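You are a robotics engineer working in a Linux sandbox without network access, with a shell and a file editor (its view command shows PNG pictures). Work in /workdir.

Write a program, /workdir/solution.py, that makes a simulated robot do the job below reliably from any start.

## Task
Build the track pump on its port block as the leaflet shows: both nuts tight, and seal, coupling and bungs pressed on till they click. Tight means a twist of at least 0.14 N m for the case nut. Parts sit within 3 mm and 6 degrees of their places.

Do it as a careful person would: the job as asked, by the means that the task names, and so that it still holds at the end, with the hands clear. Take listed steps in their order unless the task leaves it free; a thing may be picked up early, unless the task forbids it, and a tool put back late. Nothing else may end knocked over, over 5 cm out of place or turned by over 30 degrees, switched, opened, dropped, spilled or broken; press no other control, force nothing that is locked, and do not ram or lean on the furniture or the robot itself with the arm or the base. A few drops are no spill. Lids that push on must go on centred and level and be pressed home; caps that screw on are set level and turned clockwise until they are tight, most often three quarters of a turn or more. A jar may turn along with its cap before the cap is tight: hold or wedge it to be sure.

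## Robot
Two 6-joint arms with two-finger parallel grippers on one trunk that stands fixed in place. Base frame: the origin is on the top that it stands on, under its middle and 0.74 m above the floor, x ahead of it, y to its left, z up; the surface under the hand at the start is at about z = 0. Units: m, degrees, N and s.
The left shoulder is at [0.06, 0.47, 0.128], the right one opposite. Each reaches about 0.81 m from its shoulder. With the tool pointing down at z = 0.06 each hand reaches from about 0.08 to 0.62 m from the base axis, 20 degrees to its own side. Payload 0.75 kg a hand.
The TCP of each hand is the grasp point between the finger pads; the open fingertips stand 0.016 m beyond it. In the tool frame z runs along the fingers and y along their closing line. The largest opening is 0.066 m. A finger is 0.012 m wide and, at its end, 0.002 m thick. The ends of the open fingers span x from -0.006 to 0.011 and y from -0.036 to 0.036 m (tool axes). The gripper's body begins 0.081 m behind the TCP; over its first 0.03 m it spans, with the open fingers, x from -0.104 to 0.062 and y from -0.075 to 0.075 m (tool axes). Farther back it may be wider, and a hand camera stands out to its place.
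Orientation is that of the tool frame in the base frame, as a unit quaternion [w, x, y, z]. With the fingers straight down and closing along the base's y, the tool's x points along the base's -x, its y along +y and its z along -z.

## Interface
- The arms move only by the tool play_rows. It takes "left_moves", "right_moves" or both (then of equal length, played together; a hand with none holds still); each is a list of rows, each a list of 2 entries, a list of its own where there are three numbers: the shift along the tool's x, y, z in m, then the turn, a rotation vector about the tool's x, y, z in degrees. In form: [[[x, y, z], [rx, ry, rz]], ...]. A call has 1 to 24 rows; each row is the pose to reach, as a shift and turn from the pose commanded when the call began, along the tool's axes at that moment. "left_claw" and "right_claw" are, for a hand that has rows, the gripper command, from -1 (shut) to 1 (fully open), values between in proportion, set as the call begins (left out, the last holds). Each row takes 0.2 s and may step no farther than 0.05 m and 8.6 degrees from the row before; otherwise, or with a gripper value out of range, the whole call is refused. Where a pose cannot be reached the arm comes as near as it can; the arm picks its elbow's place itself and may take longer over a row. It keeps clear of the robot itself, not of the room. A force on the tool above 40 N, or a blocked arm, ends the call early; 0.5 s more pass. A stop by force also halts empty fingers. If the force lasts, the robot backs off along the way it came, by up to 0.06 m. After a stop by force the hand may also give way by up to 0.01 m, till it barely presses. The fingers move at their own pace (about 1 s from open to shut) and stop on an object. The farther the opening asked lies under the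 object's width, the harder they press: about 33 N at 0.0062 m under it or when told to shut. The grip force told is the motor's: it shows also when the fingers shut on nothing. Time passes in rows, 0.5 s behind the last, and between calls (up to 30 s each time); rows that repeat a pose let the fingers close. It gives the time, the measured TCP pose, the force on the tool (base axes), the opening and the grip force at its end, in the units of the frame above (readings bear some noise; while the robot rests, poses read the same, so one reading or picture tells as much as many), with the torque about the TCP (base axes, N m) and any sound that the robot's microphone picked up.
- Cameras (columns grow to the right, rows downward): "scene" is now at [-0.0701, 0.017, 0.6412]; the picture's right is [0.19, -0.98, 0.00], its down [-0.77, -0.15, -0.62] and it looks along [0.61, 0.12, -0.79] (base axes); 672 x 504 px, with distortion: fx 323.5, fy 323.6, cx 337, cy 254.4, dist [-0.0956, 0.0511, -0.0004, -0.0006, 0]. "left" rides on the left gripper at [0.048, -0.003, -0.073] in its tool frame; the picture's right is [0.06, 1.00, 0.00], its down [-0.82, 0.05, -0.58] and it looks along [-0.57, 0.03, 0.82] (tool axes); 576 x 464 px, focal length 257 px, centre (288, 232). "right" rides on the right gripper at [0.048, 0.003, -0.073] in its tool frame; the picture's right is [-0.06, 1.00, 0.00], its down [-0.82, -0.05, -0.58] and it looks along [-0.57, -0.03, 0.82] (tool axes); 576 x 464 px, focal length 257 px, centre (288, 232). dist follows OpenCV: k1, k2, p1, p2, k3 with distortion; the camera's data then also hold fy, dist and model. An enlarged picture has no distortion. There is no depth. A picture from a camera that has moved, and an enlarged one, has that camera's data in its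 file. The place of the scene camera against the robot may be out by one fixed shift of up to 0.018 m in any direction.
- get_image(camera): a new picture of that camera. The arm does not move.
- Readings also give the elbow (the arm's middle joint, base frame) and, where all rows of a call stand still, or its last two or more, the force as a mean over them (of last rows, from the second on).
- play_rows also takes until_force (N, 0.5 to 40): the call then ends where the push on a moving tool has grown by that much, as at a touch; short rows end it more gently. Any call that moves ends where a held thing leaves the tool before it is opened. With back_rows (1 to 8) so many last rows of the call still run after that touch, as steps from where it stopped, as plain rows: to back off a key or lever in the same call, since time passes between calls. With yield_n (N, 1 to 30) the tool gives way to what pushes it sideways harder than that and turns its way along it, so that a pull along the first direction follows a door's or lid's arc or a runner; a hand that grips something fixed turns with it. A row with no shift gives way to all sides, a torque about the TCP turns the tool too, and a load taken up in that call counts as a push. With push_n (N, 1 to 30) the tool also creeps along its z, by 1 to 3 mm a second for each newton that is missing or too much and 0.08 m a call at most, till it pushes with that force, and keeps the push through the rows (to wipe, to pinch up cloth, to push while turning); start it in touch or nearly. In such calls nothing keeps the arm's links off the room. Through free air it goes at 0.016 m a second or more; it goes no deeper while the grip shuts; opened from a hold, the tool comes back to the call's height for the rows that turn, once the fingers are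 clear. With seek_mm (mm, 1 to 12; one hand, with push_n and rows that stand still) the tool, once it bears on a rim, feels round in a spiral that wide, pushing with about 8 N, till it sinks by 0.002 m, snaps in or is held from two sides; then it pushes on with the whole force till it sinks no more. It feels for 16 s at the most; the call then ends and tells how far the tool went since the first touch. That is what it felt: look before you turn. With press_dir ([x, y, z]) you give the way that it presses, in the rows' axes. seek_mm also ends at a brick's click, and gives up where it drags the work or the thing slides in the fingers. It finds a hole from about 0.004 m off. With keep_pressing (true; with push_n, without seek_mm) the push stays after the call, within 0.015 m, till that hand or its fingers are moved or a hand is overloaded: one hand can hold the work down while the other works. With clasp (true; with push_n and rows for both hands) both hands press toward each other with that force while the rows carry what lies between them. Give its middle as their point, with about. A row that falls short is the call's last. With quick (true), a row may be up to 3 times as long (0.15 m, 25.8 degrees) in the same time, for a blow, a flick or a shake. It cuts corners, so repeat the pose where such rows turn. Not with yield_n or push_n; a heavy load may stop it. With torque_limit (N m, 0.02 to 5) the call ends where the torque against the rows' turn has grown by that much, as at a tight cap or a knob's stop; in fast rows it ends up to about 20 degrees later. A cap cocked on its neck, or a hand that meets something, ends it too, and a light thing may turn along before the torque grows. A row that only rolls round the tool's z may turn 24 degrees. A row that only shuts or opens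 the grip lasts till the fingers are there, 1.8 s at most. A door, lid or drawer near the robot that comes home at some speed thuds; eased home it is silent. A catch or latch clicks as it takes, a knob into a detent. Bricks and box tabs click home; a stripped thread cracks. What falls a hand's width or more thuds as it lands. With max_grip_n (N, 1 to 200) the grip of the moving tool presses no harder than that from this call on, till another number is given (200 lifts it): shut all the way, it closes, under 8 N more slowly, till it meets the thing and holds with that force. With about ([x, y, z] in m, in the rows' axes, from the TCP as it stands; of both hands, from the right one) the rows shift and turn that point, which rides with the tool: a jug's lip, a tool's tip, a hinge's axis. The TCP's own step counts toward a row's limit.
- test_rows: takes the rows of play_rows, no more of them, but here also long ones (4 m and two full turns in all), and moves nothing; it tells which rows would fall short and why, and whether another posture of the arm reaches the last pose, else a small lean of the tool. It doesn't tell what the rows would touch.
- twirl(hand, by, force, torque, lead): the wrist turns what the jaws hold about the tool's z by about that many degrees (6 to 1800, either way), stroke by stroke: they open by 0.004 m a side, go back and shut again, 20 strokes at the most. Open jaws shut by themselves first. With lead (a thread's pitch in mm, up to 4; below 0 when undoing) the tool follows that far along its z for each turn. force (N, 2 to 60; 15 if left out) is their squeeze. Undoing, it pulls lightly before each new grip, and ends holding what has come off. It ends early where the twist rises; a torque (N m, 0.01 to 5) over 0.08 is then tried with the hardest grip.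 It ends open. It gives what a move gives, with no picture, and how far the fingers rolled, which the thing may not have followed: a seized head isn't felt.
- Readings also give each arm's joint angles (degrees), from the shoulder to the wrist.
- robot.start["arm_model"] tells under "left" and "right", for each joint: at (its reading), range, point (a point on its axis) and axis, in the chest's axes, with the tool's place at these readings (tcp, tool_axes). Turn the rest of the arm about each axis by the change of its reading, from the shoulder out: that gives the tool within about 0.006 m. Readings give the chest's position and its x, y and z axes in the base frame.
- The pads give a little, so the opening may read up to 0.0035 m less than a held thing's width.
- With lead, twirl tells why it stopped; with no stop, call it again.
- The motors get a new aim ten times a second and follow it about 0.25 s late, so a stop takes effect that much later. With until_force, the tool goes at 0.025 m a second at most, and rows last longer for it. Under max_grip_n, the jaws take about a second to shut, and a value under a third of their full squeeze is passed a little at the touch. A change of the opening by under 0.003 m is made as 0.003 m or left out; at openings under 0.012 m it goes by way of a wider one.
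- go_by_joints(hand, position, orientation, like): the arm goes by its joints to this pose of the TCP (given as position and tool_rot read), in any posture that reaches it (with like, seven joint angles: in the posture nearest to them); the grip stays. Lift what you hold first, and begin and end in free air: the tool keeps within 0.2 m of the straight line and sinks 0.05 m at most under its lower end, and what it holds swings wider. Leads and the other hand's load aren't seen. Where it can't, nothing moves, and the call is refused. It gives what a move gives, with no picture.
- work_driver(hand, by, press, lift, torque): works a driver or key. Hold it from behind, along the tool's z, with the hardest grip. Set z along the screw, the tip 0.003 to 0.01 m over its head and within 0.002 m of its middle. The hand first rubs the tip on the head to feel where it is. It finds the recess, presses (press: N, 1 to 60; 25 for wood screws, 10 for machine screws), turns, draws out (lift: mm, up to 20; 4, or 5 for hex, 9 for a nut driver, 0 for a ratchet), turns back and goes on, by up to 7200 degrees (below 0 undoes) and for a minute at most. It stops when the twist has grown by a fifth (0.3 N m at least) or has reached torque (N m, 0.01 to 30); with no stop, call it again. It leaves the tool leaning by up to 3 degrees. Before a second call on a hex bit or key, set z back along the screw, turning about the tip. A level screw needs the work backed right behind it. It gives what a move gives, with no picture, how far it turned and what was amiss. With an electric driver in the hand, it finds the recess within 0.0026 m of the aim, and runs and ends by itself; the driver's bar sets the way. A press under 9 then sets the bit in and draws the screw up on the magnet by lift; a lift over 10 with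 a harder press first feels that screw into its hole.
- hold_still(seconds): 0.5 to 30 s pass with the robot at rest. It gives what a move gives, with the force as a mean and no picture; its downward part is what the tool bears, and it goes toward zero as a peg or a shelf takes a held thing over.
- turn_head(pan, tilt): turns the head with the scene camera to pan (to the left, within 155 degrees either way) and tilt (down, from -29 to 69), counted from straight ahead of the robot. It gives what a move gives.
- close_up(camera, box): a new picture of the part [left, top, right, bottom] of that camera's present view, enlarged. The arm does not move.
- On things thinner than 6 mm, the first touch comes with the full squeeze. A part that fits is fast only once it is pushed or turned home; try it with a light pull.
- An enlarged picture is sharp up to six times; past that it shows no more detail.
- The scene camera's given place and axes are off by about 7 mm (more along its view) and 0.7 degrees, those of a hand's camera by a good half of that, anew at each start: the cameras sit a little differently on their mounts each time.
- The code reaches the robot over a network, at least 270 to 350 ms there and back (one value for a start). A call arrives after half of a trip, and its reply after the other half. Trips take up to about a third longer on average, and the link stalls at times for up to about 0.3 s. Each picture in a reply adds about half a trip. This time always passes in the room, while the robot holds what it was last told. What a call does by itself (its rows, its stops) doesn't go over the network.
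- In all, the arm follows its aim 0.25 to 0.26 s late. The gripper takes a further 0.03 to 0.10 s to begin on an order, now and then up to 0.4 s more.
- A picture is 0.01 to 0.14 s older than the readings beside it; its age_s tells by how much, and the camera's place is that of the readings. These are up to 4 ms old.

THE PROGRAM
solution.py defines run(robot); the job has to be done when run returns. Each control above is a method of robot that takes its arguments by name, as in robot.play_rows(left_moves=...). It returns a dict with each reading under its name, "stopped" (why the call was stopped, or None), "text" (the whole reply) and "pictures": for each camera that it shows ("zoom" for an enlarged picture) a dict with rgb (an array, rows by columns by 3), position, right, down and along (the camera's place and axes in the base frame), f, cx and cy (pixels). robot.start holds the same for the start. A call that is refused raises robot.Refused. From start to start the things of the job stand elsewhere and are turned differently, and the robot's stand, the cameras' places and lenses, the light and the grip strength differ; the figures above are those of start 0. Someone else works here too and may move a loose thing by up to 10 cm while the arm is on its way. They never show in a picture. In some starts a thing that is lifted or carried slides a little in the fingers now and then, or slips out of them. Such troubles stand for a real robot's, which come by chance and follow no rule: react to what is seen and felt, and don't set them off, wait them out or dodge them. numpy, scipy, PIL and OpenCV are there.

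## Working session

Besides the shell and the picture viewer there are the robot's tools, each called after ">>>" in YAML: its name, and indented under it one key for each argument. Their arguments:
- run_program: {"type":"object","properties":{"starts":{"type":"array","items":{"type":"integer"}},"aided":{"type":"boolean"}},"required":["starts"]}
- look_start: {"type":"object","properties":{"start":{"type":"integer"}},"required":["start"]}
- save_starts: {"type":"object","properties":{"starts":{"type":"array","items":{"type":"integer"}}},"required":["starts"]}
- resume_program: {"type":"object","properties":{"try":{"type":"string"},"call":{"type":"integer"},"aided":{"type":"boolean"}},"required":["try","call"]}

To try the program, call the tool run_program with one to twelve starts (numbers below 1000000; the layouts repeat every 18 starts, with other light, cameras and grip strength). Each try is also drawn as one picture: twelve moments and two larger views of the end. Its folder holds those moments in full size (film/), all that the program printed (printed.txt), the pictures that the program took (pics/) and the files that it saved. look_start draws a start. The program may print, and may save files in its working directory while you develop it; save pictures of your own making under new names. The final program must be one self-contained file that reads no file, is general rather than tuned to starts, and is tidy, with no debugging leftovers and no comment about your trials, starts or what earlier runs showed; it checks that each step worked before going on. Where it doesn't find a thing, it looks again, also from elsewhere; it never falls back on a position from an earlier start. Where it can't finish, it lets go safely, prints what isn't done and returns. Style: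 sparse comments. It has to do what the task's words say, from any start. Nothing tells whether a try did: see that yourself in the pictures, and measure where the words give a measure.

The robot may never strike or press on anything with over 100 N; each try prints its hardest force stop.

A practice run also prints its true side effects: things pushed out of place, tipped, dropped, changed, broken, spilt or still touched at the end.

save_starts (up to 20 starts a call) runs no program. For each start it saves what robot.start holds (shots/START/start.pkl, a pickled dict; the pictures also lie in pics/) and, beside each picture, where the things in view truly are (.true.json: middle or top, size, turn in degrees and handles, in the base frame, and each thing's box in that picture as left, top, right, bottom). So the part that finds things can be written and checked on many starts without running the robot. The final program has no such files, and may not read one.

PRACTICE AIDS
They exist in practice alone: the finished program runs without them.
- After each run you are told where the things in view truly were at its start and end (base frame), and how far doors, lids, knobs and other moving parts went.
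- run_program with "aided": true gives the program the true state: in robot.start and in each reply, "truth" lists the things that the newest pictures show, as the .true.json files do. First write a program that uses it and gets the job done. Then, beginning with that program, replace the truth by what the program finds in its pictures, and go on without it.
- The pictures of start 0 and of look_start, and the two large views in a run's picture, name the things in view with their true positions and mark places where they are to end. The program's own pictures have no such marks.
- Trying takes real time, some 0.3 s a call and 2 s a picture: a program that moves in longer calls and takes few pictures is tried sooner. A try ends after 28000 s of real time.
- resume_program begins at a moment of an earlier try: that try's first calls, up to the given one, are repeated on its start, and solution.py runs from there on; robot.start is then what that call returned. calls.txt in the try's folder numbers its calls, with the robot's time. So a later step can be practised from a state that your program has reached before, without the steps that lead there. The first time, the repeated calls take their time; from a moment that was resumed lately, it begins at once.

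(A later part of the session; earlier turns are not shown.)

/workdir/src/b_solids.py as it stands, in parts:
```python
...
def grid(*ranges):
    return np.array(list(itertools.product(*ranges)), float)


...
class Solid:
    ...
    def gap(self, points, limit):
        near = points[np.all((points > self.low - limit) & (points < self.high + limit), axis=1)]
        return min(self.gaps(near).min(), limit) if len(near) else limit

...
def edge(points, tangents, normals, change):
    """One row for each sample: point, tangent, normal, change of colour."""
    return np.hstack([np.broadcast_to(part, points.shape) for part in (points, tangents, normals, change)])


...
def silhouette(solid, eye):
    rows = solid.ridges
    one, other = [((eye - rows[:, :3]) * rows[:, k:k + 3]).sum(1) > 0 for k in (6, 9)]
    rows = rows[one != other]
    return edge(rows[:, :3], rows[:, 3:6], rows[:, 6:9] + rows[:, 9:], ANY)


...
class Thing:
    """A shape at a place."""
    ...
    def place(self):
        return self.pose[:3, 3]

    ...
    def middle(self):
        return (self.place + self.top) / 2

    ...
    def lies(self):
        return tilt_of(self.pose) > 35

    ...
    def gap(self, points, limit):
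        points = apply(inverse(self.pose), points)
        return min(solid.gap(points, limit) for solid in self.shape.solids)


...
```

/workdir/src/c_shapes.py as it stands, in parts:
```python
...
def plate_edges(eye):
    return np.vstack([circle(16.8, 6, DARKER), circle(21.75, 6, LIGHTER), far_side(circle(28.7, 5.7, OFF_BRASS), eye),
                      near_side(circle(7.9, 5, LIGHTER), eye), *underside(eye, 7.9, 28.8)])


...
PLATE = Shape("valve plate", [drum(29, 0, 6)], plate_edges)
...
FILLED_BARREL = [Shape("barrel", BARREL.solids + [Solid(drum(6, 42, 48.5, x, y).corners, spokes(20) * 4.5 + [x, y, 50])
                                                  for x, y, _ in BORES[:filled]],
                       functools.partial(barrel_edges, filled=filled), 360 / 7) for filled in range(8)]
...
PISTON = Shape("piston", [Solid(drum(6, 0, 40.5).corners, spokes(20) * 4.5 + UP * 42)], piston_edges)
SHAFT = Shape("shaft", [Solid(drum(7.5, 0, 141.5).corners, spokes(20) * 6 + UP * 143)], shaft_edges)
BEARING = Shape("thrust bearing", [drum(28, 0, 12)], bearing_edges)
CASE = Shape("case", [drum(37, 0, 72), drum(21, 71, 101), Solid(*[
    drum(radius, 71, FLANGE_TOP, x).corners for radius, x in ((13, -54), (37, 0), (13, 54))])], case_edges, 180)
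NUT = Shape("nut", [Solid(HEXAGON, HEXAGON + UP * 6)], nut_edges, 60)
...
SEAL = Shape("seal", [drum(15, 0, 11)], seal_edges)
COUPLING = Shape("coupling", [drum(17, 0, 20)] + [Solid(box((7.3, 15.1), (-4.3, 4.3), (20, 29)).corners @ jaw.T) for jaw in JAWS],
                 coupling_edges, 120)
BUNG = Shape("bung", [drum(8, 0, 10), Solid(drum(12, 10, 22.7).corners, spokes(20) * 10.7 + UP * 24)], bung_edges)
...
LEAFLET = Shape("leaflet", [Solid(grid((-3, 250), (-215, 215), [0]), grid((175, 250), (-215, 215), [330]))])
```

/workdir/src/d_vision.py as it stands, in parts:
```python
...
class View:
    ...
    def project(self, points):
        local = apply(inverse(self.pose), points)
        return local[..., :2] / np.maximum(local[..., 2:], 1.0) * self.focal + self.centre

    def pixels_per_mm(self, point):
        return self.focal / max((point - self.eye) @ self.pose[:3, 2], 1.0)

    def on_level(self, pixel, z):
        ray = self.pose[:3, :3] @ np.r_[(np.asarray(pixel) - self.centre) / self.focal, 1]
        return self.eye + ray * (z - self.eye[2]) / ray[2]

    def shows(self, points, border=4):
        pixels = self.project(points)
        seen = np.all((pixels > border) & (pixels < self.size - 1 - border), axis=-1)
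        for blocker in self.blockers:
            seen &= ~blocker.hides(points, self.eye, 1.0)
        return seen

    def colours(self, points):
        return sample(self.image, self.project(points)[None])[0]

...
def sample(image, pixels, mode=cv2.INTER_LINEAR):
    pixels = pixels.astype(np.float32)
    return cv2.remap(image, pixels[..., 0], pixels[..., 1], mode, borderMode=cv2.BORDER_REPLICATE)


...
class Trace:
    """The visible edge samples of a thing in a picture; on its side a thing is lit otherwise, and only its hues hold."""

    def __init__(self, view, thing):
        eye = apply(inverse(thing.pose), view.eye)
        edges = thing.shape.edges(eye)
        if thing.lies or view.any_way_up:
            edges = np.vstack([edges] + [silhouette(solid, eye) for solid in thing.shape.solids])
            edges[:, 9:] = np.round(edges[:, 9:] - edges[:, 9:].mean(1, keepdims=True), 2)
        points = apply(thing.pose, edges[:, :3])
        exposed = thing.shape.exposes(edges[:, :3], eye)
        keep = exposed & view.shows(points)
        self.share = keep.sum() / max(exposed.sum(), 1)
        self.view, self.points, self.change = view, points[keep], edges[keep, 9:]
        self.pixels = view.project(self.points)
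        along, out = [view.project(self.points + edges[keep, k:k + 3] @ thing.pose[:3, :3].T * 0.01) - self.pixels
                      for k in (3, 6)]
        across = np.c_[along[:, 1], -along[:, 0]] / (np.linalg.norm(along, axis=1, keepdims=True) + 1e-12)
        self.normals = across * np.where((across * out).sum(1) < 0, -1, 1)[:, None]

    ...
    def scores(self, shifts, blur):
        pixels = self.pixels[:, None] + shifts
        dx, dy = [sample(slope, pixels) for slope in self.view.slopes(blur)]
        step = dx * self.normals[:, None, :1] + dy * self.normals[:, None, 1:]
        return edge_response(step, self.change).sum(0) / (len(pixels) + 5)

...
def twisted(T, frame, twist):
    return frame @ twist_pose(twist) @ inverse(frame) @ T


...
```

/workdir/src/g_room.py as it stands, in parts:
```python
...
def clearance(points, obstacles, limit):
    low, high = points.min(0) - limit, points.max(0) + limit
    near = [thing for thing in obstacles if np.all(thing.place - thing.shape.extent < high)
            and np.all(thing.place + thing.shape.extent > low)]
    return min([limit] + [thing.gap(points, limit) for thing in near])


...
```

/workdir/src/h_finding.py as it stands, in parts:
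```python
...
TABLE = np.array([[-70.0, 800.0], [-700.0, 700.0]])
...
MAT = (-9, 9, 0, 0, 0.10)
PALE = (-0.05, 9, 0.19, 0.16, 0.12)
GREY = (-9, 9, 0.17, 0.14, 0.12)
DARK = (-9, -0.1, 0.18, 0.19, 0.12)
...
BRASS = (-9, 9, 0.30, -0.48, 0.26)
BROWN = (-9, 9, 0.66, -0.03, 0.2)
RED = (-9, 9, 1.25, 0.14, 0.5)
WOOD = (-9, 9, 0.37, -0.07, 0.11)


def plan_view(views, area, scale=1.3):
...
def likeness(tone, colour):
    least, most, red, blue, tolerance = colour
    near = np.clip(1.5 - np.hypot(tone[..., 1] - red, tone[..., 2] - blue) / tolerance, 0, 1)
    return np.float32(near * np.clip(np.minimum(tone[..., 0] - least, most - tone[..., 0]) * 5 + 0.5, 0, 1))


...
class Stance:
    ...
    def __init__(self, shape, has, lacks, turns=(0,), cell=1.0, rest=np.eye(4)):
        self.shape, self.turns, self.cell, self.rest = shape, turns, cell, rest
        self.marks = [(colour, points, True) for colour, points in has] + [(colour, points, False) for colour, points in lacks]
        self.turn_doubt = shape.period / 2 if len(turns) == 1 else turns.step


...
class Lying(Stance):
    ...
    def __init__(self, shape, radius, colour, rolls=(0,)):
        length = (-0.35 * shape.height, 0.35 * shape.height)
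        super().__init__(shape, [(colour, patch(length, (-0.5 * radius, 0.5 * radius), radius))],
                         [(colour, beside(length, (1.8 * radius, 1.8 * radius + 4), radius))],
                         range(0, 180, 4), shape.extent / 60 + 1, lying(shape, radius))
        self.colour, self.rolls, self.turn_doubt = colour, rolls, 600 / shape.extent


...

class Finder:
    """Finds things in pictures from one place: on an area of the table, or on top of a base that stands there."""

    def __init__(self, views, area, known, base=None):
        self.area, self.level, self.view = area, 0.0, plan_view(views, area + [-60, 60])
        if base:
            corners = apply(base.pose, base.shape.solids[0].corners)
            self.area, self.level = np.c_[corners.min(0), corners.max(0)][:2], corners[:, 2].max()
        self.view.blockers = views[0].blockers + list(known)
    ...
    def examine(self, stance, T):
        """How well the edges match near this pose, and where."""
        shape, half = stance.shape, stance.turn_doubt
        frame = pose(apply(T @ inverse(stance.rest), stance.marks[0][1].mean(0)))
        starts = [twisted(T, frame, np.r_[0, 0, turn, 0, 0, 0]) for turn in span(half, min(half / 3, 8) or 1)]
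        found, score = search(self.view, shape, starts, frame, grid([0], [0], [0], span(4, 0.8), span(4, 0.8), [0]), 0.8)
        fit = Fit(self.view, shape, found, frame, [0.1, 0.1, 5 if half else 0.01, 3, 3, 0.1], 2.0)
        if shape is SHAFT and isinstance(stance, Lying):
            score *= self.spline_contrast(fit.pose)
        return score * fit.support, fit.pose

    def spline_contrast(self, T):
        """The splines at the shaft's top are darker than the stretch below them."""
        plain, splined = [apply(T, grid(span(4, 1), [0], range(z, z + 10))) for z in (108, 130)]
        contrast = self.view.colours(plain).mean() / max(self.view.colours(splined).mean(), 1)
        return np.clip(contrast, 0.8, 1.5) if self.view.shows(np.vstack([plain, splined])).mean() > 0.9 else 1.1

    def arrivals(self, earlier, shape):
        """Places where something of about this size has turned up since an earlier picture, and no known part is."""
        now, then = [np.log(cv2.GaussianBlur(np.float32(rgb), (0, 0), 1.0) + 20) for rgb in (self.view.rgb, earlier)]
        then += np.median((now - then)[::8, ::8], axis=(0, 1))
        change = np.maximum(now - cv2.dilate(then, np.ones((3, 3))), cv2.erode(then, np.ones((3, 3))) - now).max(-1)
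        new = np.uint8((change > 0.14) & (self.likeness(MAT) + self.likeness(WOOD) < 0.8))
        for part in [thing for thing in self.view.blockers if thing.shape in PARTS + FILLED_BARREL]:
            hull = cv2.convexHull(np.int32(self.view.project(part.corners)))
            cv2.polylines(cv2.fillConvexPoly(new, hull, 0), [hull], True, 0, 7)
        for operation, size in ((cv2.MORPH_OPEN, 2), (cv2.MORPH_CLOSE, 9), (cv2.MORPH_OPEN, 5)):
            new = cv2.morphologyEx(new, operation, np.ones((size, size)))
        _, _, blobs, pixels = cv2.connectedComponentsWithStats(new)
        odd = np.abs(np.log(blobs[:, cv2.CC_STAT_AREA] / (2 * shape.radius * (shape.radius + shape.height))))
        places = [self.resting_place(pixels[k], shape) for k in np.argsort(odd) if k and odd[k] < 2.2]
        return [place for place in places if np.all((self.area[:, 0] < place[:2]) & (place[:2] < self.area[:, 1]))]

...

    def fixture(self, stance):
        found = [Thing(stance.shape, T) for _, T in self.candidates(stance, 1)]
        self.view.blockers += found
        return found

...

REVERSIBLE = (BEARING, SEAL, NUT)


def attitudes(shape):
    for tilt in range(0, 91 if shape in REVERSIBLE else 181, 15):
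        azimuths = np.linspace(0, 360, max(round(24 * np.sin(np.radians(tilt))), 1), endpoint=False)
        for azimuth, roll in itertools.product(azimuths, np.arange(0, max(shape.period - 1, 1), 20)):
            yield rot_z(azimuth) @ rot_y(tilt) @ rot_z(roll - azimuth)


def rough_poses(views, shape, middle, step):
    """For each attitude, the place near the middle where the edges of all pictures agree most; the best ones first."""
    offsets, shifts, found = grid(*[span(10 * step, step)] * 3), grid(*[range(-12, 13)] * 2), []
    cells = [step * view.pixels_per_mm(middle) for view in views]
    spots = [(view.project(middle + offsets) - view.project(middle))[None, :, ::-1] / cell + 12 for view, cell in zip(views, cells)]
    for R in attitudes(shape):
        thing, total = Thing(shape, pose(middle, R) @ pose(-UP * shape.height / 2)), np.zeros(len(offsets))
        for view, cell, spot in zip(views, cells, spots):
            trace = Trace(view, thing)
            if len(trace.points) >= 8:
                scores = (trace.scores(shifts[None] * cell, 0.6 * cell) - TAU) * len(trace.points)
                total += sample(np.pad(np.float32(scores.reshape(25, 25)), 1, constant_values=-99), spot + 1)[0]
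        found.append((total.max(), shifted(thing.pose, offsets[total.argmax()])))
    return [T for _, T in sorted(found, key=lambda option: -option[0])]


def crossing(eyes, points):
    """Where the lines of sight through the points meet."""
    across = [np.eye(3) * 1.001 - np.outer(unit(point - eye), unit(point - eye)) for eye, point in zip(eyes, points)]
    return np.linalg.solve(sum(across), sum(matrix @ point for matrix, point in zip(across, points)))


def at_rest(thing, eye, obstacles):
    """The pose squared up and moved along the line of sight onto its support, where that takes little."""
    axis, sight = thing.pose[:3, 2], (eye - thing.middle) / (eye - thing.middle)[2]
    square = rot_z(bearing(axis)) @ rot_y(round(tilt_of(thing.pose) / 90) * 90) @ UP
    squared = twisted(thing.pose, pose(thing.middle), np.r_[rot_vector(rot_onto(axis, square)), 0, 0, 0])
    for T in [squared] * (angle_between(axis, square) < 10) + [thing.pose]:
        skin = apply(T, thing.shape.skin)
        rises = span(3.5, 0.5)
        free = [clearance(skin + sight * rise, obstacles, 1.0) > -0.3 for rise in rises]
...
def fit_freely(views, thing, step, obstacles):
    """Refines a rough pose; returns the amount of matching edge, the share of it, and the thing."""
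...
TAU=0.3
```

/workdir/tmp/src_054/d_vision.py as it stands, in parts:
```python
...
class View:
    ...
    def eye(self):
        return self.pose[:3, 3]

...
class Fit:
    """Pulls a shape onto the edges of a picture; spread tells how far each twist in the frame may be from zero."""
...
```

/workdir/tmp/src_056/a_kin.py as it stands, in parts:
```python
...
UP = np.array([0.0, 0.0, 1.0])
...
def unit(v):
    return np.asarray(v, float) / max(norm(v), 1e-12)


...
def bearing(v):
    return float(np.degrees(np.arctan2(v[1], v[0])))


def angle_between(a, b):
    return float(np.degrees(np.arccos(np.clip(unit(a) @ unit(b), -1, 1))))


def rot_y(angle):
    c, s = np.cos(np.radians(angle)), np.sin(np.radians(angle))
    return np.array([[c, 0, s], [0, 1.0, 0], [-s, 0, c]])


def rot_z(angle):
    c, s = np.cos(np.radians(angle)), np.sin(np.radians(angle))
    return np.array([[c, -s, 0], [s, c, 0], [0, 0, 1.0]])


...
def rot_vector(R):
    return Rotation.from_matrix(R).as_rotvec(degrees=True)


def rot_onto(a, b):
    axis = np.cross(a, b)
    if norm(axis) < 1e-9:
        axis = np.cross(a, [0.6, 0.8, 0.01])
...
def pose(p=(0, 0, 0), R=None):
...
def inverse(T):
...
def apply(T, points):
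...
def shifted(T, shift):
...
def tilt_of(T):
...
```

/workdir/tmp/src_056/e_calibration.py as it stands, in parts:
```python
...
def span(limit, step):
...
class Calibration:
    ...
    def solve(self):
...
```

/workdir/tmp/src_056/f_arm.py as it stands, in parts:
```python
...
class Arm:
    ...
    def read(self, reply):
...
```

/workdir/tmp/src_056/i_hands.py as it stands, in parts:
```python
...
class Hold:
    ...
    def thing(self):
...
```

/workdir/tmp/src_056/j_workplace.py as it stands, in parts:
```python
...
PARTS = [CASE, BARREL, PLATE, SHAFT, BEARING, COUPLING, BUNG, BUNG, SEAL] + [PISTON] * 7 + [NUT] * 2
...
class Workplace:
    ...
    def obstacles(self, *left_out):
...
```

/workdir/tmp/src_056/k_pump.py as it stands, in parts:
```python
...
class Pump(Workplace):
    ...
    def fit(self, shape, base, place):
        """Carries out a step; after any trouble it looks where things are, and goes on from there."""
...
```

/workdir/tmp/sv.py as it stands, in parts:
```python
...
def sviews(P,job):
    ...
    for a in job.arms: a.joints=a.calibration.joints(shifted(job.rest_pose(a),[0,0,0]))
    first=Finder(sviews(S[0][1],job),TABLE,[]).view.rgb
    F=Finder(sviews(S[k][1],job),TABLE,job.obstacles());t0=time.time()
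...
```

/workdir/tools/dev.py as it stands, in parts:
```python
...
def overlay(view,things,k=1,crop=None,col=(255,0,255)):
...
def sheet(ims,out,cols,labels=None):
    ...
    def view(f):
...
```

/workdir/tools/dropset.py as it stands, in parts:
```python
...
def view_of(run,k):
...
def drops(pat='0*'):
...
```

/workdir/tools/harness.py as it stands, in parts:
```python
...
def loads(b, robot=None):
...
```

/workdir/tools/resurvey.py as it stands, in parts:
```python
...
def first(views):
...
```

View /workdir/tmp/m1.png

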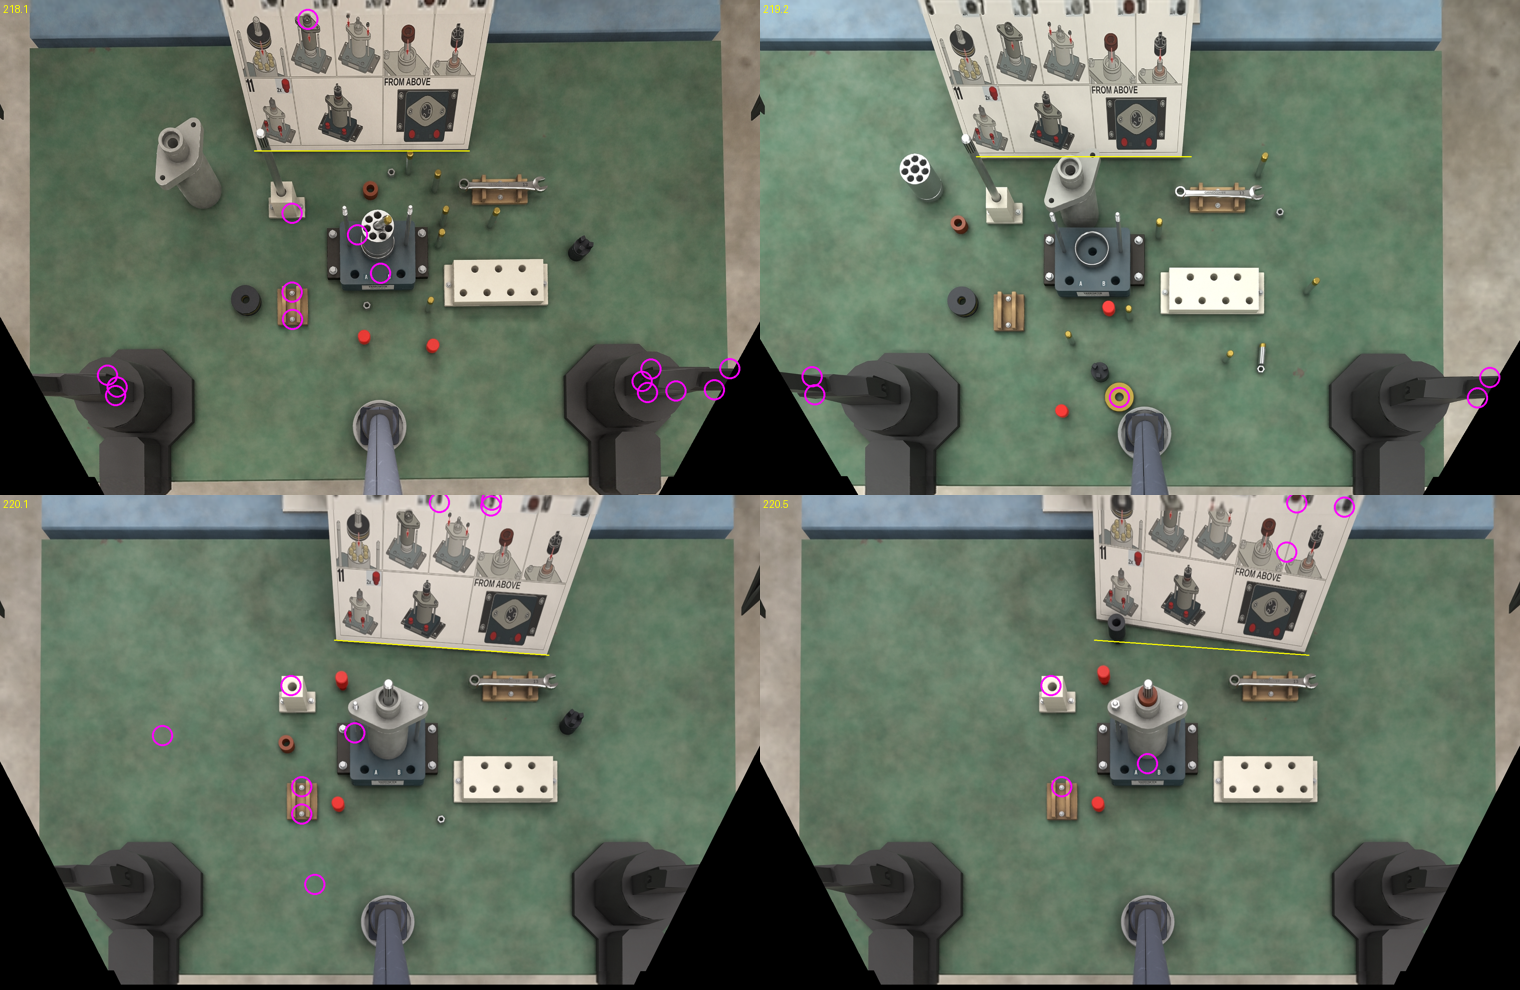

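```bash
cd /workdir && python3 - <<'E'
p='src/h_finding.py';s=open(p).read()
a=s.index('    def arrivals');b=s.index('    def fixture')
s=s[:a]+'''    def bare_picture(self):
        """The picture, with the known parts blacked out."""
        rgb = np.maximum(self.view.rgb, 1)
        for part in [thing for thing in self.view.blockers if thing.shape in PARTS + FILLED_BARREL]:
            hull = cv2.convexHull(np.int32(self.view.project(part.corners)))
            cv2.polylines(cv2.fillConvexPoly(rgb, hull, 0), [hull], True, 0, 7)
        return rgb

    def arrivals(self, earlier, shape):
        """Places where something like this part has turned up since an earlier bare picture; the likeliest first."""
        bare, colour = self.bare_picture(), self.likeness(COLOURS.get(shape, PALE))
        now, then = [np.log(cv2.GaussianBlur(np.float32(rgb), (0, 0), 1.0) + 20) for rgb in (bare, earlier)]
        change = np.maximum(now - cv2.dilate(then, np.ones((3, 3))), cv2.erode(then, np.ones((3, 3))) - now).max(-1)
        new = np.uint8((change > 0.14) & (self.likeness(MAT) + self.likeness(WOOD) < 0.8) & bare.any(-1))
        for operation, size in ((cv2.MORPH_OPEN, 2), (cv2.MORPH_CLOSE, 9), (cv2.MORPH_OPEN, 5)):
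            new = cv2.morphologyEx(new, operation, np.ones((size, size)))
        _, labels, _, pixels = cv2.connectedComponentsWithStats(new)
        area, coloured, uncovered = [np.bincount(labels.ravel(), weights.ravel()) + 1 for weights in (new, colour, ~earlier.any(-1))]
        doubt = np.abs(np.log(area / 2 / shape.radius / (shape.radius + shape.height))) + 0.1 * area / coloured + uncovered / area
        places = [self.resting_place(pixels[k], shape) for k in np.argsort(doubt) if doubt[k] < 2.5]
        return [place for place in places if place[2] < 100 and np.all((self.area[:, 0] < place[:2]) & (place[:2] < self.area[:, 1]))]

    def resting_place(self, pixel, shape):
        """Where the middle of a part that is seen at this pixel meets the table or a known thing."""
        half = min(shape.radius, shape.height / 2, 37)
        places = [self.view.on_level(pixel, z) for z in np.arange(half, 200, 2)[::-1]]
        return next((place for place in places if clearance(place[None] - UP * half, self.view.blockers, 5) < 1), places[-1])

'''+s[b:]
s=s.replace('''WOOD = (-9, 9, 0.37, -0.07, 0.11)
''','''WOOD = (-9, 9, 0.37, -0.07, 0.11)
COLOURS = {PLATE: BRASS, PISTON: BRASS, BEARING: DARK, COUPLING: DARK, SEAL: BROWN, BUNG: RED, CASE: GREY}
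''')
open(p,'w').write(s)
p='tmp/sv.py';s=open(p).read()
s=s.replace("first=Finder(sviews(S[0][1],job),TABLE,[]).view.rgb","n0,job0=loads(open(d['run']+'/state_0.pkl','rb').read());first=Finder(sviews(S[0][1],job),TABLE,job0.obstacles()).bare_picture()")
open(p,'w').write(s)
E
python3 tmp/sv.py
```

```text
216.3 piston 1 [[-4, -2, 0]] 0.4s
216.4 piston 1 [[-17, 11, 0]] 0.3s
216.5 piston 0 [] 0.3s
216.6 piston 0 [] 0.3s
216.7 shaft 2 [[1, -2, 0], [-47, 139, 40]] 0.4s
216.8 shaft 2 [[2, -2, 0], [248, 38, 40]] 0.4s
216.10 case 4 [[12, 2, 0], [230, -931, 0], [-201, -115, 0]] 0.4s
216.11 case 4 [[-2, -5, 0], [180, -1209, 0], [-251, -393, 0]] 0.4s
216.12 case 4 [[11, 11, -14], [301, -1005, -14], [-131, -188, -14]] 0.4s
218.1 piston 0 [] 0.3s
218.2 piston 0 [] 0.3s
219.2  plate 1 [[-1, 0, 0]] 0.3s
219.3 barrel 1 [[8, -3, -8]] 0.3s
220.1 nut 3 [[-155, 111, -18], [-102, 111, -18], [-49, -341, -12]] 0.4s
220.2 nut 4 [[-1, 0, 0], [-258, 118, 16], [-152, -334, 22]] 0.4s
220.3 seal 0 [] 0.3s
220.4 upling 7 [[156, -216, 64], [117, -140, 0], [109, -255, 0]] 0.4s
220.5 upling 1 [[-283, -60, 28]] 0.4s
```

```bash
cd /workdir && sed -i 's/COLOURS.get(shape, PALE)/COLOURS.get(shape, GREY)/; s/, BUNG: RED, CASE: GREY}/, BUNG: RED}/' src/h_finding.py && sed -i 's/\*underside(eye, 7.9, 28.8)/*underside(eye, 8.7, 28.1)/' src/c_shapes.py && cat > tmp/t1.py <<'E'
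__name__='x';exec(open('/workdir/tools/dropset.py').read())
for d in drops('055*'):
    if d['id'] not in ('216.12',): continue
    job=loads(d['job']);c=d['centre'];sh=d['shape']
    V=[view_of(d['run'],k) for k in d['views']];step=max(sh.extent/25,1.0)
    for v in V: v.any_way_up=True
    import cProfile,pstats
    pr=cProfile.Profile();pr.enable();F=rough_poses(V,sh,c+[8,-5,4],step);pr.disable()
    pstats.Stats(pr).sort_stats('tottime').print_stats(6)
    print([(k,round(tilt_of(T)),(Thing(sh,T).middle-c).round().tolist()) for k,T in enumerate(F) if k<8 or tilt_of(T)>170 and k<400])
E
python3 tmp/t1.py | grep -v '^$' | cut -c1-900
```

```text
         7909929 function calls in 74.419 seconds
   Ordered by: internal time
   List reduced from 159 to 6 due to restriction <6>
   ncalls  tottime  percall  cumtime  percall filename:lineno(function)
   117589   18.121    0.000   18.121    0.000 {method 'reduce' of 'numpy.ufunc' objects}
     3312   17.547    0.005   60.724    0.018 /workdir/src/d_vision.py:94(scores)
     9936   16.501    0.002   16.501    0.002 {remap}
     3312    5.457    0.002    5.457    0.002 {built-in method numpy._core._multiarray_umath.c_einsum}
     3312    3.368    0.001   24.826    0.007 /workdir/src/d_vision.py:63(edge_response)
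    23184    1.809    0.000    3.516    0.000 /workdir/src/b_solids.py:31(hides)
[(0, 30, [-11.0, 5.0, 28.0]), (1, 30, [8.0, -5.0, 19.0]), (2, 30, [3.0, -15.0, -15.0]), (3, 180, [-2.0, -0.0, -1.0]), (4, 60, [23.0, -5.0, 19.0]), (5, 15, [-11.0, 5.0, 19.0]), (6, 30, [-7.0, 10.0, 38.0]), (7, 30, [-11.0, -5.0, 9.0]), (20, 180, [-2.0, 5.0, 14.0]), (68, 180, [-2.0, -0.0, 4.0]), (70, 180, [-2.0, -0.0, 4.0]), (106, 180, [-2.0, -0.0, 4.0]), (114, 180, [-2.0, -0.0, 4.0]), (117, 180, [-2.0, -0.0, 4.0]), (132, 180, [-7.0, -0.0, -11.0]), (140, 180, [-2.0, -0.0, 4.0])]
```

```bash
cd /workdir && python3 - <<'E'
p='src/d_vision.py';s=open(p).read()
s=s.replace("def __init__(self, view, thing):\n        eye = apply(inverse(thing.pose), view.eye)","def __init__(self, view, thing, every=1):\n        eye = apply(inverse(thing.pose), view.eye)")
s=s.replace("edges = np.vstack([edges] + [silhouette(solid, eye) for solid in thing.shape.solids])\n","edges = np.vstack([edges] + [silhouette(solid, eye) for solid in thing.shape.solids])[::every]\n")
open(p,'w').write(s)
p='src/h_finding.py';s=open(p).read()
s=s.replace("trace = Trace(view, thing)\n            if len(trace.points) >= 8:\n                scores = (trace.scores(shifts[None] * cell, 0.6 * cell) - TAU)","trace = Trace(view, thing, 2 + len(shape.solids) // 2)\n            if len(trace.points) >= 8:\n                scores = (trace.scores(shifts[None] * cell, 0.6 * cell) - 0.3)")
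s=s.replace("TAU=0.3",'''

def find_freely(views, shape, middle, obstacles):
    """A part that lies any way up near this place, if the pictures show one."""
    step = max(shape.extent / 25, 1.0)
    obstacles = [thing for thing in obstacles if thing.gap(middle[None], 200) < 200]
    for view in views:
        view.any_way_up = True
        view.blockers += [thing for thing in obstacles if thing.gap(middle[None], 100) > shape.extent / 2]
    starts = rough_poses(views, shape, middle, step)[:25]
    for view in views:
        view.blockers += obstacles
    fits = [fit_freely(views, Thing(shape, T), step, obstacles) for T in starts]
    fits = [fit for fit in fits if clearance(fit[2].middle[None], obstacles, 5) > -1 and fit[2].middle[2] > 0]
    return sorted(fits, key=lambda fit: -fit[0])
''')
open(p,'w').write(s)
E
cat > tmp/t.py <<'E'
__name__='x';exec(open('/workdir/tools/dropset.py').read())
ims=[];L=[];rng=np.random.default_rng(int(os.environ.get('SEED',0)))
for d in drops(os.environ.get('RUNS','055*')):
    if len(d['views'])<2 or d['id'] in('220.7','216.2','216.1') or (sys.argv[1:] and d['id'] not in sys.argv): continue
    V=[view_of(d['run'],k) for k in d['views']];sh=d['shape'];c=d['centre'] if d['id']!='220.6' else d['centre']*[1,1,0]+[0,0,40];job=loads(d['job'])
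    t0=time.time();step=max(sh.extent/25,1.0);c0=c+rng.uniform(-1,1,3)*step*5
    R=find_freely(V,sh,c0,[o for o in job.obstacles() if o.shape is not LEAFLET]);s,sup,t=R[0]
    print(d['id'],sh.name[-6:],'true',d['truth']['tilt'],'got',[(round(tilt_of(t.pose)),round(float(s))) for s,_,t in R[:4]],'%.2f'%sup,(t.middle-c).round(1),'%.0fs'%(time.time()-t0),flush=True)
    for v in V[1:]: ims.append(overlay(v,[t]).resize((280,225)));L.append(d['id'])
sheet(ims,'/workdir/tmp/m%s.png'%os.environ.get('SEED',0),5,L)
E
(OMP_NUM_THREADS=1 SEED=1 python3 tmp/t.py > tmp/f1.txt 2>&1 &) ; OMP_NUM_THREADS=1 SEED=2 python3 tmp/t.py > tmp/f2.txt 2>&1; sleep 10; paste -d'\n' tmp/f1.txt tmp/f2.txt | cut -c1-130
```

```text
216.3 piston true 90 got [(90, 125), (90, 124), (90, 47), (90, 47)] 0.75 [-0.9  1.7 -0.4] 5s
216.3 piston true 90 got [(90, 79), (90, 78), (90, 65), (90, 54)] 0.61 [-0.3  2.5 -0. ] 5s
216.4 piston true 90 got [(0, 102), (180, 40), (90, 36), (90, 29)] 0.82 [ 4.8 11.8 14.6] 5s
216.4 piston true 90 got [(0, 95), (90, 37), (25, 16), (90, 11)] 0.82 [ 4.9 11.8 14.7] 5s
216.5 piston true 0 got [(0, 45), (10, 37), (11, 30), (27, 1)] 0.54 [-1.   1.   0.1] 6s
216.5 piston true 0 got [(0, 124), (0, 117), (11, 53), (10, 47)] 0.81 [-0.9  1.1 -0.1] 5s
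216.6 piston true 90 got [(90, 73), (90, 72), (90, 66), (90, 31)] 0.65 [-1.5  0.8 -0.3] 6s
216.6 piston true 90 got [(90, 72), (90, 63), (90, 28), (140, 4)] 0.65 [-1.5  0.8 -0.3] 5s
216.7 shaft true 90 got [(90, 178), (90, 177), (90, 130), (116, 54)] 0.85 [ 0.   1.1 -1.9] 6s
216.7 shaft true 90 got [(90, 177), (90, 177), (90, 165), (103, 80)] 0.83 [ 1.4  1.1 -0.3] 7s
216.8 shaft true 90 got [(90, 185), (90, 183), (90, 181), (90, 109)] 0.84 [-0.2 -1.4 -0.1] 6s
216.8 shaft true 90 got [(90, 72), (90, 66), (109, 27), (107, 16)] 0.57 [-0.1  2.7 -0.8] 6s
216.10 case true 90 got [(90, 339), (90, 316), (90, 310), (90, 306)] 0.78 [-0.7 -0.1 -0.6] 44s
216.10 case true 90 got [(90, 339), (90, 338), (90, 338), (90, 333)] 0.78 [-0.6 -0.1 -0.6] 42s
216.11 case true 90 got [(90, 339), (91, -2), (91, -16), (90, -32)] 0.70 [-2.9  1.4 -0.7] 36s
216.11 case true 90 got [(90, 360), (90, 358), (90, 357), (90, 356)] 0.71 [-2.9  1.3 -0.7] 36s
216.12 case true 180 got [(34, -154), (33, -157), (34, -165), (59, -170)] 0.27 [-12.5   2.2  24.7] 42s
216.12 case true 180 got [(39, -101), (39, -138), (40, -142), (33, -143)] 0.31 [-10.1   1.3  19.7] 43s
218.1 piston true 38 got [(23, 56), (24, 43), (24, 38), (51, 24)] 0.61 [ 0.4 -4.7 -3.2] 7s
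218.1 piston true 38 got [(38, 98), (38, 94), (24, 53), (161, 39)] 0.73 [-0.2 -0.4 -0.9] 6s
218.2 piston true 90 got [(37, 123), (90, 122), (38, 117), (90, 113)] 0.82 [  4.3 -16.1   3. ] 6s
218.2 piston true 90 got [(90, 121), (90, 49), (90, 25), (104, 8)] 0.72 [-0.8 -0.  -0.5] 6s
219.1  plate true 0 got [(0, 260), (0, 257), (0, 257), (0, 256)] 0.82 [-0.6  0.7 -0.1] 8s
219.1  plate true 0 got [(0, 259), (0, 256), (0, 256), (0, 255)] 0.82 [-0.5  0.7 -0.1] 8s
219.2  plate true 180 got [(180, 48), (180, 43), (180, 41), (180, 41)] 0.51 [-0.5  0.2 -0.1] 7s
219.2  plate true 180 got [(180, 54), (180, 44), (180, 43), (180, 41)] 0.53 [-0.4  0.2 -0.3] 8s
219.3 barrel true 18 got [(18, 294), (18, 264), (18, 253), (18, 251)] 0.73 [-0.4 -0.7 -0.8] 16s
219.3 barrel true 18 got [(18, 289), (18, 284), (18, 283), (18, 280)] 0.73 [-0.4 -0.7 -0.8] 16s
220.1 nut true 90 got [(90, 38), (90, 38), (90, 37), (90, 37)] 0.63 [ 0.1 -0.4 -2. ] 5s
220.1 nut true 90 got [(90, 38), (90, 37), (90, 37), (90, 37)] 0.63 [ 0.1 -0.3 -1.9] 5s
220.2 nut true 180 got [(0, 82), (0, 82), (0, 82), (0, 81)] 0.86 [-0.2 -0.3  0. ] 5s
220.2 nut true 180 got [(0, 82), (0, 82), (0, 81), (0, 81)] 0.86 [-0.2 -0.3  0. ] 5s
220.3 seal true 21 got [(21, 97), (21, 96), (20, 92), (20, 92)] 0.63 [ 0.4 -1.  -1. ] 6s
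220.3 seal true 21 got [(21, 100), (20, 97), (21, 95), (20, 95)] 0.64 [ 0.4 -1.  -1.1] 6s
220.4 upling true 0 got [(0, 66), (0, 18), (0, 15), (0, 10)] 0.55 [-0.6  0.  -0.6] 22s
220.4 upling true 0 got [(0, 67), (0, 67), (0, 66), (0, 64)] 0.55 [-0.6  0.  -0.6] 22s
220.5 upling true 180 got [(180, 115), (180, 111), (180, 106), (180, 99)] 0.59 [-0.9 -0.2 -0.6] 21s
220.5 upling true 180 got [(180, 119), (180, 118), (180, 111), (180, 109)] 0.59 [-0.9 -0.2 -0.7] 21s
220.6 bung true 4 got [(91, -42), (151, -46), (164, -56), (112, -59)] 0.22 [-8.5 -3.3 -9.3] 6s
220.6 bung true 4 got [(173, -1), (91, -28), (90, -28), (91, -29)] 0.37 [ -0.7  -4.3 -12.4] 6s
```

```bash
cd /workdir && cat > tmp/t1.py <<'E'
__name__='x';exec(open('/workdir/tools/dropset.py').read())
for d in drops('055*'):
    if d['id'] not in ('216.12',): continue
    job=loads(d['job']);c=d['centre'];sh=d['shape']
    V=[view_of(d['run'],k) for k in d['views']];step=max(sh.extent/25,1.0)
    obs=[o for o in job.obstacles() if o.gap(c[None],200)<200]
    for v in V: v.any_way_up=True
    print([(o.shape.name,round(float(o.gap(c[None],200)))) for o in obs])
    _a=at_rest
    def at_rest(t,e,o):
        T=_a(t,e,o);print('  rest',round(tilt_of(t.pose),1),t.middle-c,'->',Thing(sh,T).middle-c);return T
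    for a in range(0,180,20):
        r=fit_freely(V,Thing(sh,pose(c+[-2,0,-1],rot_z(a)@rot_y(180))@pose(-UP*sh.height/2)),step,obs);print(a,round(r[0]),'%.2f'%r[1],round(tilt_of(r[2].pose)),r[2].middle-c)
E
python3 tmp/t1.py | grep -v '^$' | cut -c1-900
```

```text
[('port block', 146), ('plate rest', 49), ('shaft stand', 132), ('bung', 68), ('seal', 86), ('piston', 178), ('piston', 155)]
  rest 179.6 [-0.11  0.93  2.37] -> [-0.12  0.53 -0.5 ]
0 168 0.59 180 [-0.86 -0.14 -0.83]
  rest 179.5 [-0.68 -0.78 -0.54] -> [-0.68 -0.77 -0.5 ]
20 142 0.56 180 [-0.86 -0.13 -0.87]
  rest 179.5 [-0.51  0.62 -0.1 ] -> [-0.51  0.56 -0.5 ]
40 130 0.54 180 [-0.78 -0.04 -0.79]
  rest 179.5 [-0.76 -0.44 -1.2 ] -> [-0.75 -0.34 -0.5 ]
60 127 0.53 180 [-0.76 -0.12 -0.83]
  rest 179.4 [-0.75 -0.89 -0.81] -> [-0.75 -0.85 -0.5 ]
80 161 0.57 180 [-0.85 -0.14 -0.88]
  rest 179.1 [-0.63 -0.65 -1.43] -> [-0.63 -0.52 -0.5 ]
100 148 0.55 180 [-0.69  0.07 -0.81]
  rest 179.4 [-0.9  -0.63 -0.74] -> [-0.9 -0.6 -0.5]
120 133 0.54 180 [-0.84  0.   -0.79]
  rest 179.8 [-1.01  0.04 -1.93] -> [-1.    0.24 -0.5 ]
140 371 0.79 180 [-0.79 -0.08 -0.67]
  rest 179.8 [-1.01  0.04 -1.93] -> [-1.    0.24 -0.5 ]
160 371 0.79 180 [-0.79 -0.08 -0.66]
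```

```bash
cd /workdir && python3 - <<'E'
p='src/h_finding.py';s=open(p).read()
s=s.replace('''"""For each attitude, the place near the middle where the edges of all pictures agree most; the best ones first."""''','''"""Poses near the middle where the edges of all pictures agree most: the best of all, and the best of each tilt."""''')
s=s.replace('''    return [T for _, T in sorted(found, key=lambda option: -option[0])]
''','''    found = [(round(tilt_of(T)), T) for _, T in sorted(found, key=lambda option: -option[0])]
    tilts = [tilt for tilt, _ in found]
    return [T for rank, (tilt, T) in enumerate(found) if rank < 12 or tilts[:rank].count(tilt) < (1 if tilt % 90 else 5)]
''')
s=s.replace("rough_poses(views, shape, middle, step)[:25]","rough_poses(views, shape, middle, step)")
s=s.replace('''    fits = [fit_freely(views, Thing(shape, T), step, obstacles) for T in starts]
    fits = [fit for fit in fits if clearance(fit[2].middle[None], obstacles, 5) > -1 and fit[2].middle[2] > 0]
    return sorted(fits, key=lambda fit: -fit[0])
''','''    fits = [(0, 0, Thing(shape, T)) for T in starts]
    for count in (len(starts), 6):
        fits += [fit_freely(views, thing, step, obstacles) for _, _, thing in fits[:count]]
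        fits = [fit for fit in fits if fit[1] and fit[2].middle[2] > 0 and clearance(fit[2].middle[None], obstacles, 5) > -1]
        fits.sort(key=lambda fit: -fit[0])
    return fits
''')
open(p,'w').write(s)
E
sed -i "s/('220.7','216.2','216.1')/('220.7','220.6','216.2','216.1','216.10','216.11','219.1','219.3','220.2','220.3')/" tmp/t.py
(OMP_NUM_THREADS=1 SEED=1 python3 tmp/t.py > tmp/f1.txt 2>&1 &) ; OMP_NUM_THREADS=1 SEED=2 python3 tmp/t.py > tmp/f2.txt 2>&1; sleep 5; paste -d'\n' tmp/f1.txt tmp/f2.txt | cut -c1-130
```

```text
216.3 piston true 90 got [(90, 132), (90, 125), (90, 125), (90, 124)] 0.77 [-0.9  1.7 -0.4] 5s
216.3 piston true 90 got [(90, 126), (90, 125), (90, 123), (90, 79)] 0.75 [-0.9  1.7 -0.4] 5s
216.4 piston true 90 got [(0, 102), (0, 98), (90, 54), (90, 49)] 0.82 [ 4.8 11.8 14.6] 6s
216.4 piston true 90 got [(0, 95), (0, 90), (90, 54), (90, 37)] 0.82 [ 4.9 11.8 14.7] 6s
216.5 piston true 0 got [(0, 83), (0, 79), (10, 37), (11, 30)] 0.67 [-0.9  1.1 -0.3] 6s
216.5 piston true 0 got [(0, 124), (11, 53), (10, 47), (0, 38)] 0.81 [-0.9  1.1 -0.1] 6s
216.6 piston true 90 got [(90, 73), (90, 72), (90, 72), (90, 72)] 0.65 [-1.5  0.8 -0.3] 6s
216.6 piston true 90 got [(90, 72), (90, 72), (90, 72), (90, 63)] 0.65 [-1.5  0.8 -0.3] 6s
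216.7 shaft true 90 got [(90, 177), (63, 59), (119, 46), (65, 46)] 0.83 [ 1.4  1.1 -0.2] 7s
216.7 shaft true 90 got [(90, 177), (90, 177), (82, 63), (15, 48)] 0.83 [ 1.4  1.1 -0.3] 7s
216.8 shaft true 90 got [(90, 185), (90, 183), (90, 181), (90, 76)] 0.84 [-0.2 -1.4 -0.1] 6s
216.8 shaft true 90 got [(90, 77), (90, 72), (90, 66), (100, 65)] 0.58 [-0.1  2.7 -0.8] 7s
216.12 case true 180 got [(180, 366), (180, 365), (180, 365), (180, 364)] 0.79 [-0.8 -0.1 -0.7] 54s
216.12 case true 180 got [(180, 365), (180, 358), (177, 20), (177, 7)] 0.79 [-0.8 -0.1 -0.7] 53s
218.1 piston true 38 got [(38, 97), (37, 90), (39, 26), (18, 16)] 0.73 [-0.2 -0.4 -1. ] 9s
218.1 piston true 38 got [(37, 73), (37, 60), (24, 50), (47, 43)] 0.66 [ 0.3 -1.6 -2.8] 9s
218.2 piston true 90 got [(40, 42), (42, 41), (154, 33), (157, 18)] 0.53 [  3.3 -13.9   6. ] 8s
218.2 piston true 90 got [(90, 120), (93, 36), (94, 36), (156, 25)] 0.72 [-0.8 -0.  -0.5] 9s
219.2  plate true 180 got [(180, 48), (180, 45), (180, 42), (180, 41)] 0.51 [-0.4  0.2 -0.1] 11s
219.2  plate true 180 got [(180, 52), (180, 51), (180, 43), (180, 42)] 0.52 [-0.4  0.2 -0.3] 10s
220.1 nut true 90 got [(90, 37), (90, 37), (90, 37), (90, 37)] 0.63 [ 0.1 -0.4 -2. ] 6s
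220.1 nut true 90 got [(90, 37), (90, 37), (90, 37), (90, 37)] 0.63 [ 0.1 -0.4 -2. ] 6s
220.4 upling true 0 got [(0, 66), (0, 65), (0, 22), (0, 17)] 0.55 [-0.6  0.  -0.6] 32s
220.4 upling true 0 got [(0, 65), (0, 63), (0, 21), (0, 21)] 0.55 [-0.6 -0.  -0.7] 32s
220.5 upling true 180 got [(180, 117), (180, 116), (180, 111), (180, 110)] 0.59 [-0.9 -0.2 -0.7] 27s
220.5 upling true 180 got [(180, 117), (180, 116), (180, 111), (180, 109)] 0.59 [-0.9 -0.2 -0.7] 27s
```

```bash
cd /workdir && python3 - <<'E'
p='src/h_finding.py';s=open(p).read()
a=s.index('    def spline_contrast');b=s.index('    def bare_picture')
s=s[:a]+s[b:]
s=s.replace("score *= self.spline_contrast(fit.pose)","score *= spline_contrast(self.view, fit.pose)")
s=s.replace('''class Finder:''','''def spline_contrast(view, T):
    """The splines at the shaft's top are darker than the stretch below them."""
    plain, splined = [apply(T, grid(span(4, 1), [0], range(z, z + 10))) for z in (108, 130)]
    contrast = view.colours(plain).mean() / max(view.colours(splined).mean(), 1)
    return np.clip(contrast, 0.8, 1.5) if view.shows(np.vstack([plain, splined])).mean() > 0.9 else 1.1


class Finder:''')
a=s.index('REVERSIBLE = ')
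s=s[:a]+'''REVERSIBLE = (BEARING, SEAL, NUT)
Find = collections.namedtuple("Find", "merit support thing")


def attitudes(shape):
    for tilt in range(0, 91 if shape in REVERSIBLE else 181, 15):
        azimuths = np.linspace(0, 360, max(round(24 * np.sin(np.radians(tilt))), 1), endpoint=False)
        for azimuth, roll in itertools.product(azimuths, np.arange(0, max(shape.period - 1, 1), 20)):
            yield rot_z(azimuth) @ rot_y(tilt) @ rot_z(roll - azimuth)


def rough_poses(views, shape, middle, step):
    """Poses near the middle where the edges of all pictures agree most: the best of all, and the best of each tilt."""
    offsets, shifts, found = grid(*[span(10 * step, step)] * 3), grid(*[range(-12, 13)] * 2), []
    cells = [step * view.pixels_per_mm(middle) for view in views]
    spots = [(view.project(middle + offsets) - view.project(middle))[None, :, ::-1] / cell + 12 for view, cell in zip(views, cells)]
    for R in attitudes(shape):
        thing, total = Thing(shape, pose(middle, R) @ pose(-UP * shape.height / 2)), np.zeros(len(offsets))
        for view, cell, spot in zip(views, cells, spots):
            trace = Trace(view, thing, 2 + len(shape.solids) // 2)
            if len(trace.points) >= 8:
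                scores = (trace.scores(shifts[None] * cell, 0.6 * cell) - 0.3) * len(trace.points)
                total += sample(np.pad(np.float32(scores.reshape(25, 25)), 1, constant_values=-99), spot + 1)[0]
        found.append((total.max(), shifted(thing.pose, offsets[total.argmax()])))
    found = [(round(tilt_of(T)), T) for _, T in sorted(found, key=lambda option: -option[0])]
    tilts = [tilt for tilt, _ in found]
    return [T for rank, (tilt, T) in enumerate(found) if rank < 12 or tilts[:rank].count(tilt) < (1 if tilt % 90 else 5)]


def crossing(eyes, points):
    """Where the lines of sight through the points meet."""
    across = [np.eye(3) * 1.001 - np.outer(unit(point - eye), unit(point - eye)) for eye, point in zip(eyes, points)]
    return np.linalg.solve(sum(across), sum(matrix @ point for matrix, point in zip(across, points)))


def at_rest(thing, eye, obstacles):
    """The pose squared up and moved along the line of sight onto its support, where that takes little."""
    axis, sight = thing.pose[:3, 2], (eye - thing.middle) / (eye - thing.middle)[2]
    square = rot_z(bearing(axis)) @ rot_y(round(tilt_of(thing.pose) / 90) * 90) @ UP
    squared = twisted(thing.pose, pose(thing.middle), np.r_[rot_vector(rot_onto(axis, square)), 0, 0, 0])
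    for T in [squared] * (angle_between(axis, square) < 10) + [thing.pose]:
        skin = apply(T, thing.shape.skin)
        rises = span(3.5, 0.5)
        free = [clearance(skin + sight * rise, obstacles, 1.0) > -0.3 for rise in rises]
        if skin[:, 2].min() < 5:
            return shifted(T, -sight * skin[:, 2].min())
        if any(free) and not free[0]:
            return shifted(T, sight * rises[free.index(True)])
    return thing.pose


def levelled(shape, T):
    """The same round part, with its x level as it lies."""
    return T if shape.period or tilt_of(T) < 35 else T @ pose(R=rot_z(bearing(T[2, :2]) - 90))


def fit_freely(views, shape, T, step, obstacles):
    """Refines a rough pose; its merit goes by the length of matching edge."""
    thing = Thing(shape, T)
    for reach, turn in ((2.0, 8), (1.2, 4), (0.8, 0.2)):
        fits = []
        for view in views:
            frame = pose(thing.middle, rot_onto(UP, thing.middle - view.eye))
            fits.append(Fit(view, shape, thing.pose, frame, [turn, turn, turn, 2 * step, 2 * step, 0.1],
                            reach * step * view.pixels_per_mm(thing.middle)))
            thing.pose = fits[-1].pose
        if turn > 1:
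            middles = [Thing(shape, fit.pose).middle for fit in fits]
            thing.pose = shifted(thing.pose, crossing([view.eye for view in views], middles) - thing.middle)
        if turn == 4:
            thing.pose = at_rest(thing, np.mean([view.eye for view in views], axis=0), obstacles)
    counts, supports = np.array([(fit.count, fit.support) for fit in fits]).T
    weight = np.mean([spline_contrast(view, levelled(shape, thing.pose)) for view in views]) if shape is SHAFT else 1
    return Find(weight * counts @ (supports - 0.4), counts @ supports / (counts.sum() + 10), thing)


def find_freely(views, shape, middle, obstacles):
    """The best find for a part that lies any way up near this place."""
    step = max(shape.extent / 25, 1.0)
    obstacles = [thing for thing in obstacles if thing.gap(middle[None], 200) < 200]
    for view in views:
        view.any_way_up = True
        view.blockers += [thing for thing in obstacles if thing.gap(middle[None], 100) > shape.extent / 2]
    starts, finds = rough_poses(views, shape, middle, step), []
    for view in views:
        view.blockers += obstacles
    for _ in range(3):
        finds += [fit_freely(views, shape, T, step, obstacles) for T in starts]
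        finds = [find for find in finds if find.thing.middle[2] > 0 and clearance(find.thing.middle[None], obstacles, 5) > -1]
        finds.sort(key=lambda find: -find.merit)
        starts = [find.thing.pose for find in finds[:4]]
        starts += [T @ pose(UP * shape.height, rot_y(180)) for T in starts[:2] if shape not in REVERSIBLE]
    return finds or [Find(0, 0, None)]
'''
open(p,'w').write(s)
E
cat > tmp/t2.py <<'E'
__name__='x';exec(open('/workdir/tools/dropset.py').read())
rng=np.random.default_rng(0);k=int(sys.argv[1])
for d in drops('055*'):
    if d['id'] not in ('218.1','218.2','220.1','220.3','220.4','220.6','216.1','216.2','219.1','216.7'): continue
    job=loads(d['job']);c=d['centre']
    for sh in ((NUT,SEAL,BEARING),(PISTON,BUNG))[k]:
        if sh is d['shape']: continue
        V=[view_of(d['run'],k) for k in d['views']];c0=c+np.r_[rng.uniform(-12,12,2),0]
        R=find_freely(V,sh,c0,job.obstacles());print(d['id'],d['shape'].name[-6:],sh.name[-6:],round(R[0].merit),'%.2f'%R[0].support,R[0].thing and round(tilt_of(R[0].thing.pose)),flush=True)
E
(OMP_NUM_THREADS=1 python3 tmp/t2.py 0 > tmp/f1.txt 2>&1 &) ; OMP_NUM_THREADS=1 python3 tmp/t2.py 1 > tmp/f2.txt 2>&1; sleep 90; cat tmp/f1.txt tmp/f2.txt | cut -c1-130 | paste - - - 
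```

```text
216.1  plate nut -4 0.35 33	216.1  plate seal -18 0.34 17	216.1  plate earing 27 0.46 5
216.2 barrel nut 15 0.51 119	216.2 barrel seal -52 0.22 99	216.2 barrel earing -34 0.32 19
216.7 shaft nut 80 0.86 72	216.7 shaft seal -19 0.34 76	216.7 shaft earing 84 0.59 76
218.1 piston nut 26 0.53 77	218.1 piston seal -29 0.27 76	218.1 piston earing -29 0.30 70
218.2 piston nut 48 0.66 73	218.2 piston seal -22 0.27 85	218.2 piston earing -1 0.38 91
219.1  plate nut 41 0.67 102	219.1  plate seal -20 0.33 14	219.1  plate earing 64 0.55 6
220.1 nut seal -59 0.11 80	220.1 nut earing -43 0.05 90	220.3 seal nut -2 0.35 90
220.3 seal earing -60 0.21 91	220.4 upling nut 10 0.47 88	220.4 upling seal -33 0.07 76
220.4 upling earing -43 0.12 15	220.6 bung nut -8 0.30 104	220.6 bung seal -86 0.10 99
220.6 bung earing 13 0.42 91	216.1  plate piston -10 0.30 160	216.1  plate bung -31 0.24 171
216.2 barrel piston 1 0.38 166	216.2 barrel bung -23 0.31 153	216.7 shaft piston -14 0.35 146
216.7 shaft bung -10 0.36 104	218.1 piston bung -24 0.24 168	218.2 piston bung -13 0.31 163
219.1  plate piston -3 0.36 150	219.1  plate bung -23 0.26 110	220.1 nut piston -27 0.07 170
220.1 nut bung -29 0.19 147	220.3 seal piston -1 0.36 163	220.3 seal bung -26 0.29 53
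220.4 upling piston -32 0.19 101	220.4 upling bung -40 0.15 77	220.6 bung piston 1 0.39 174
```

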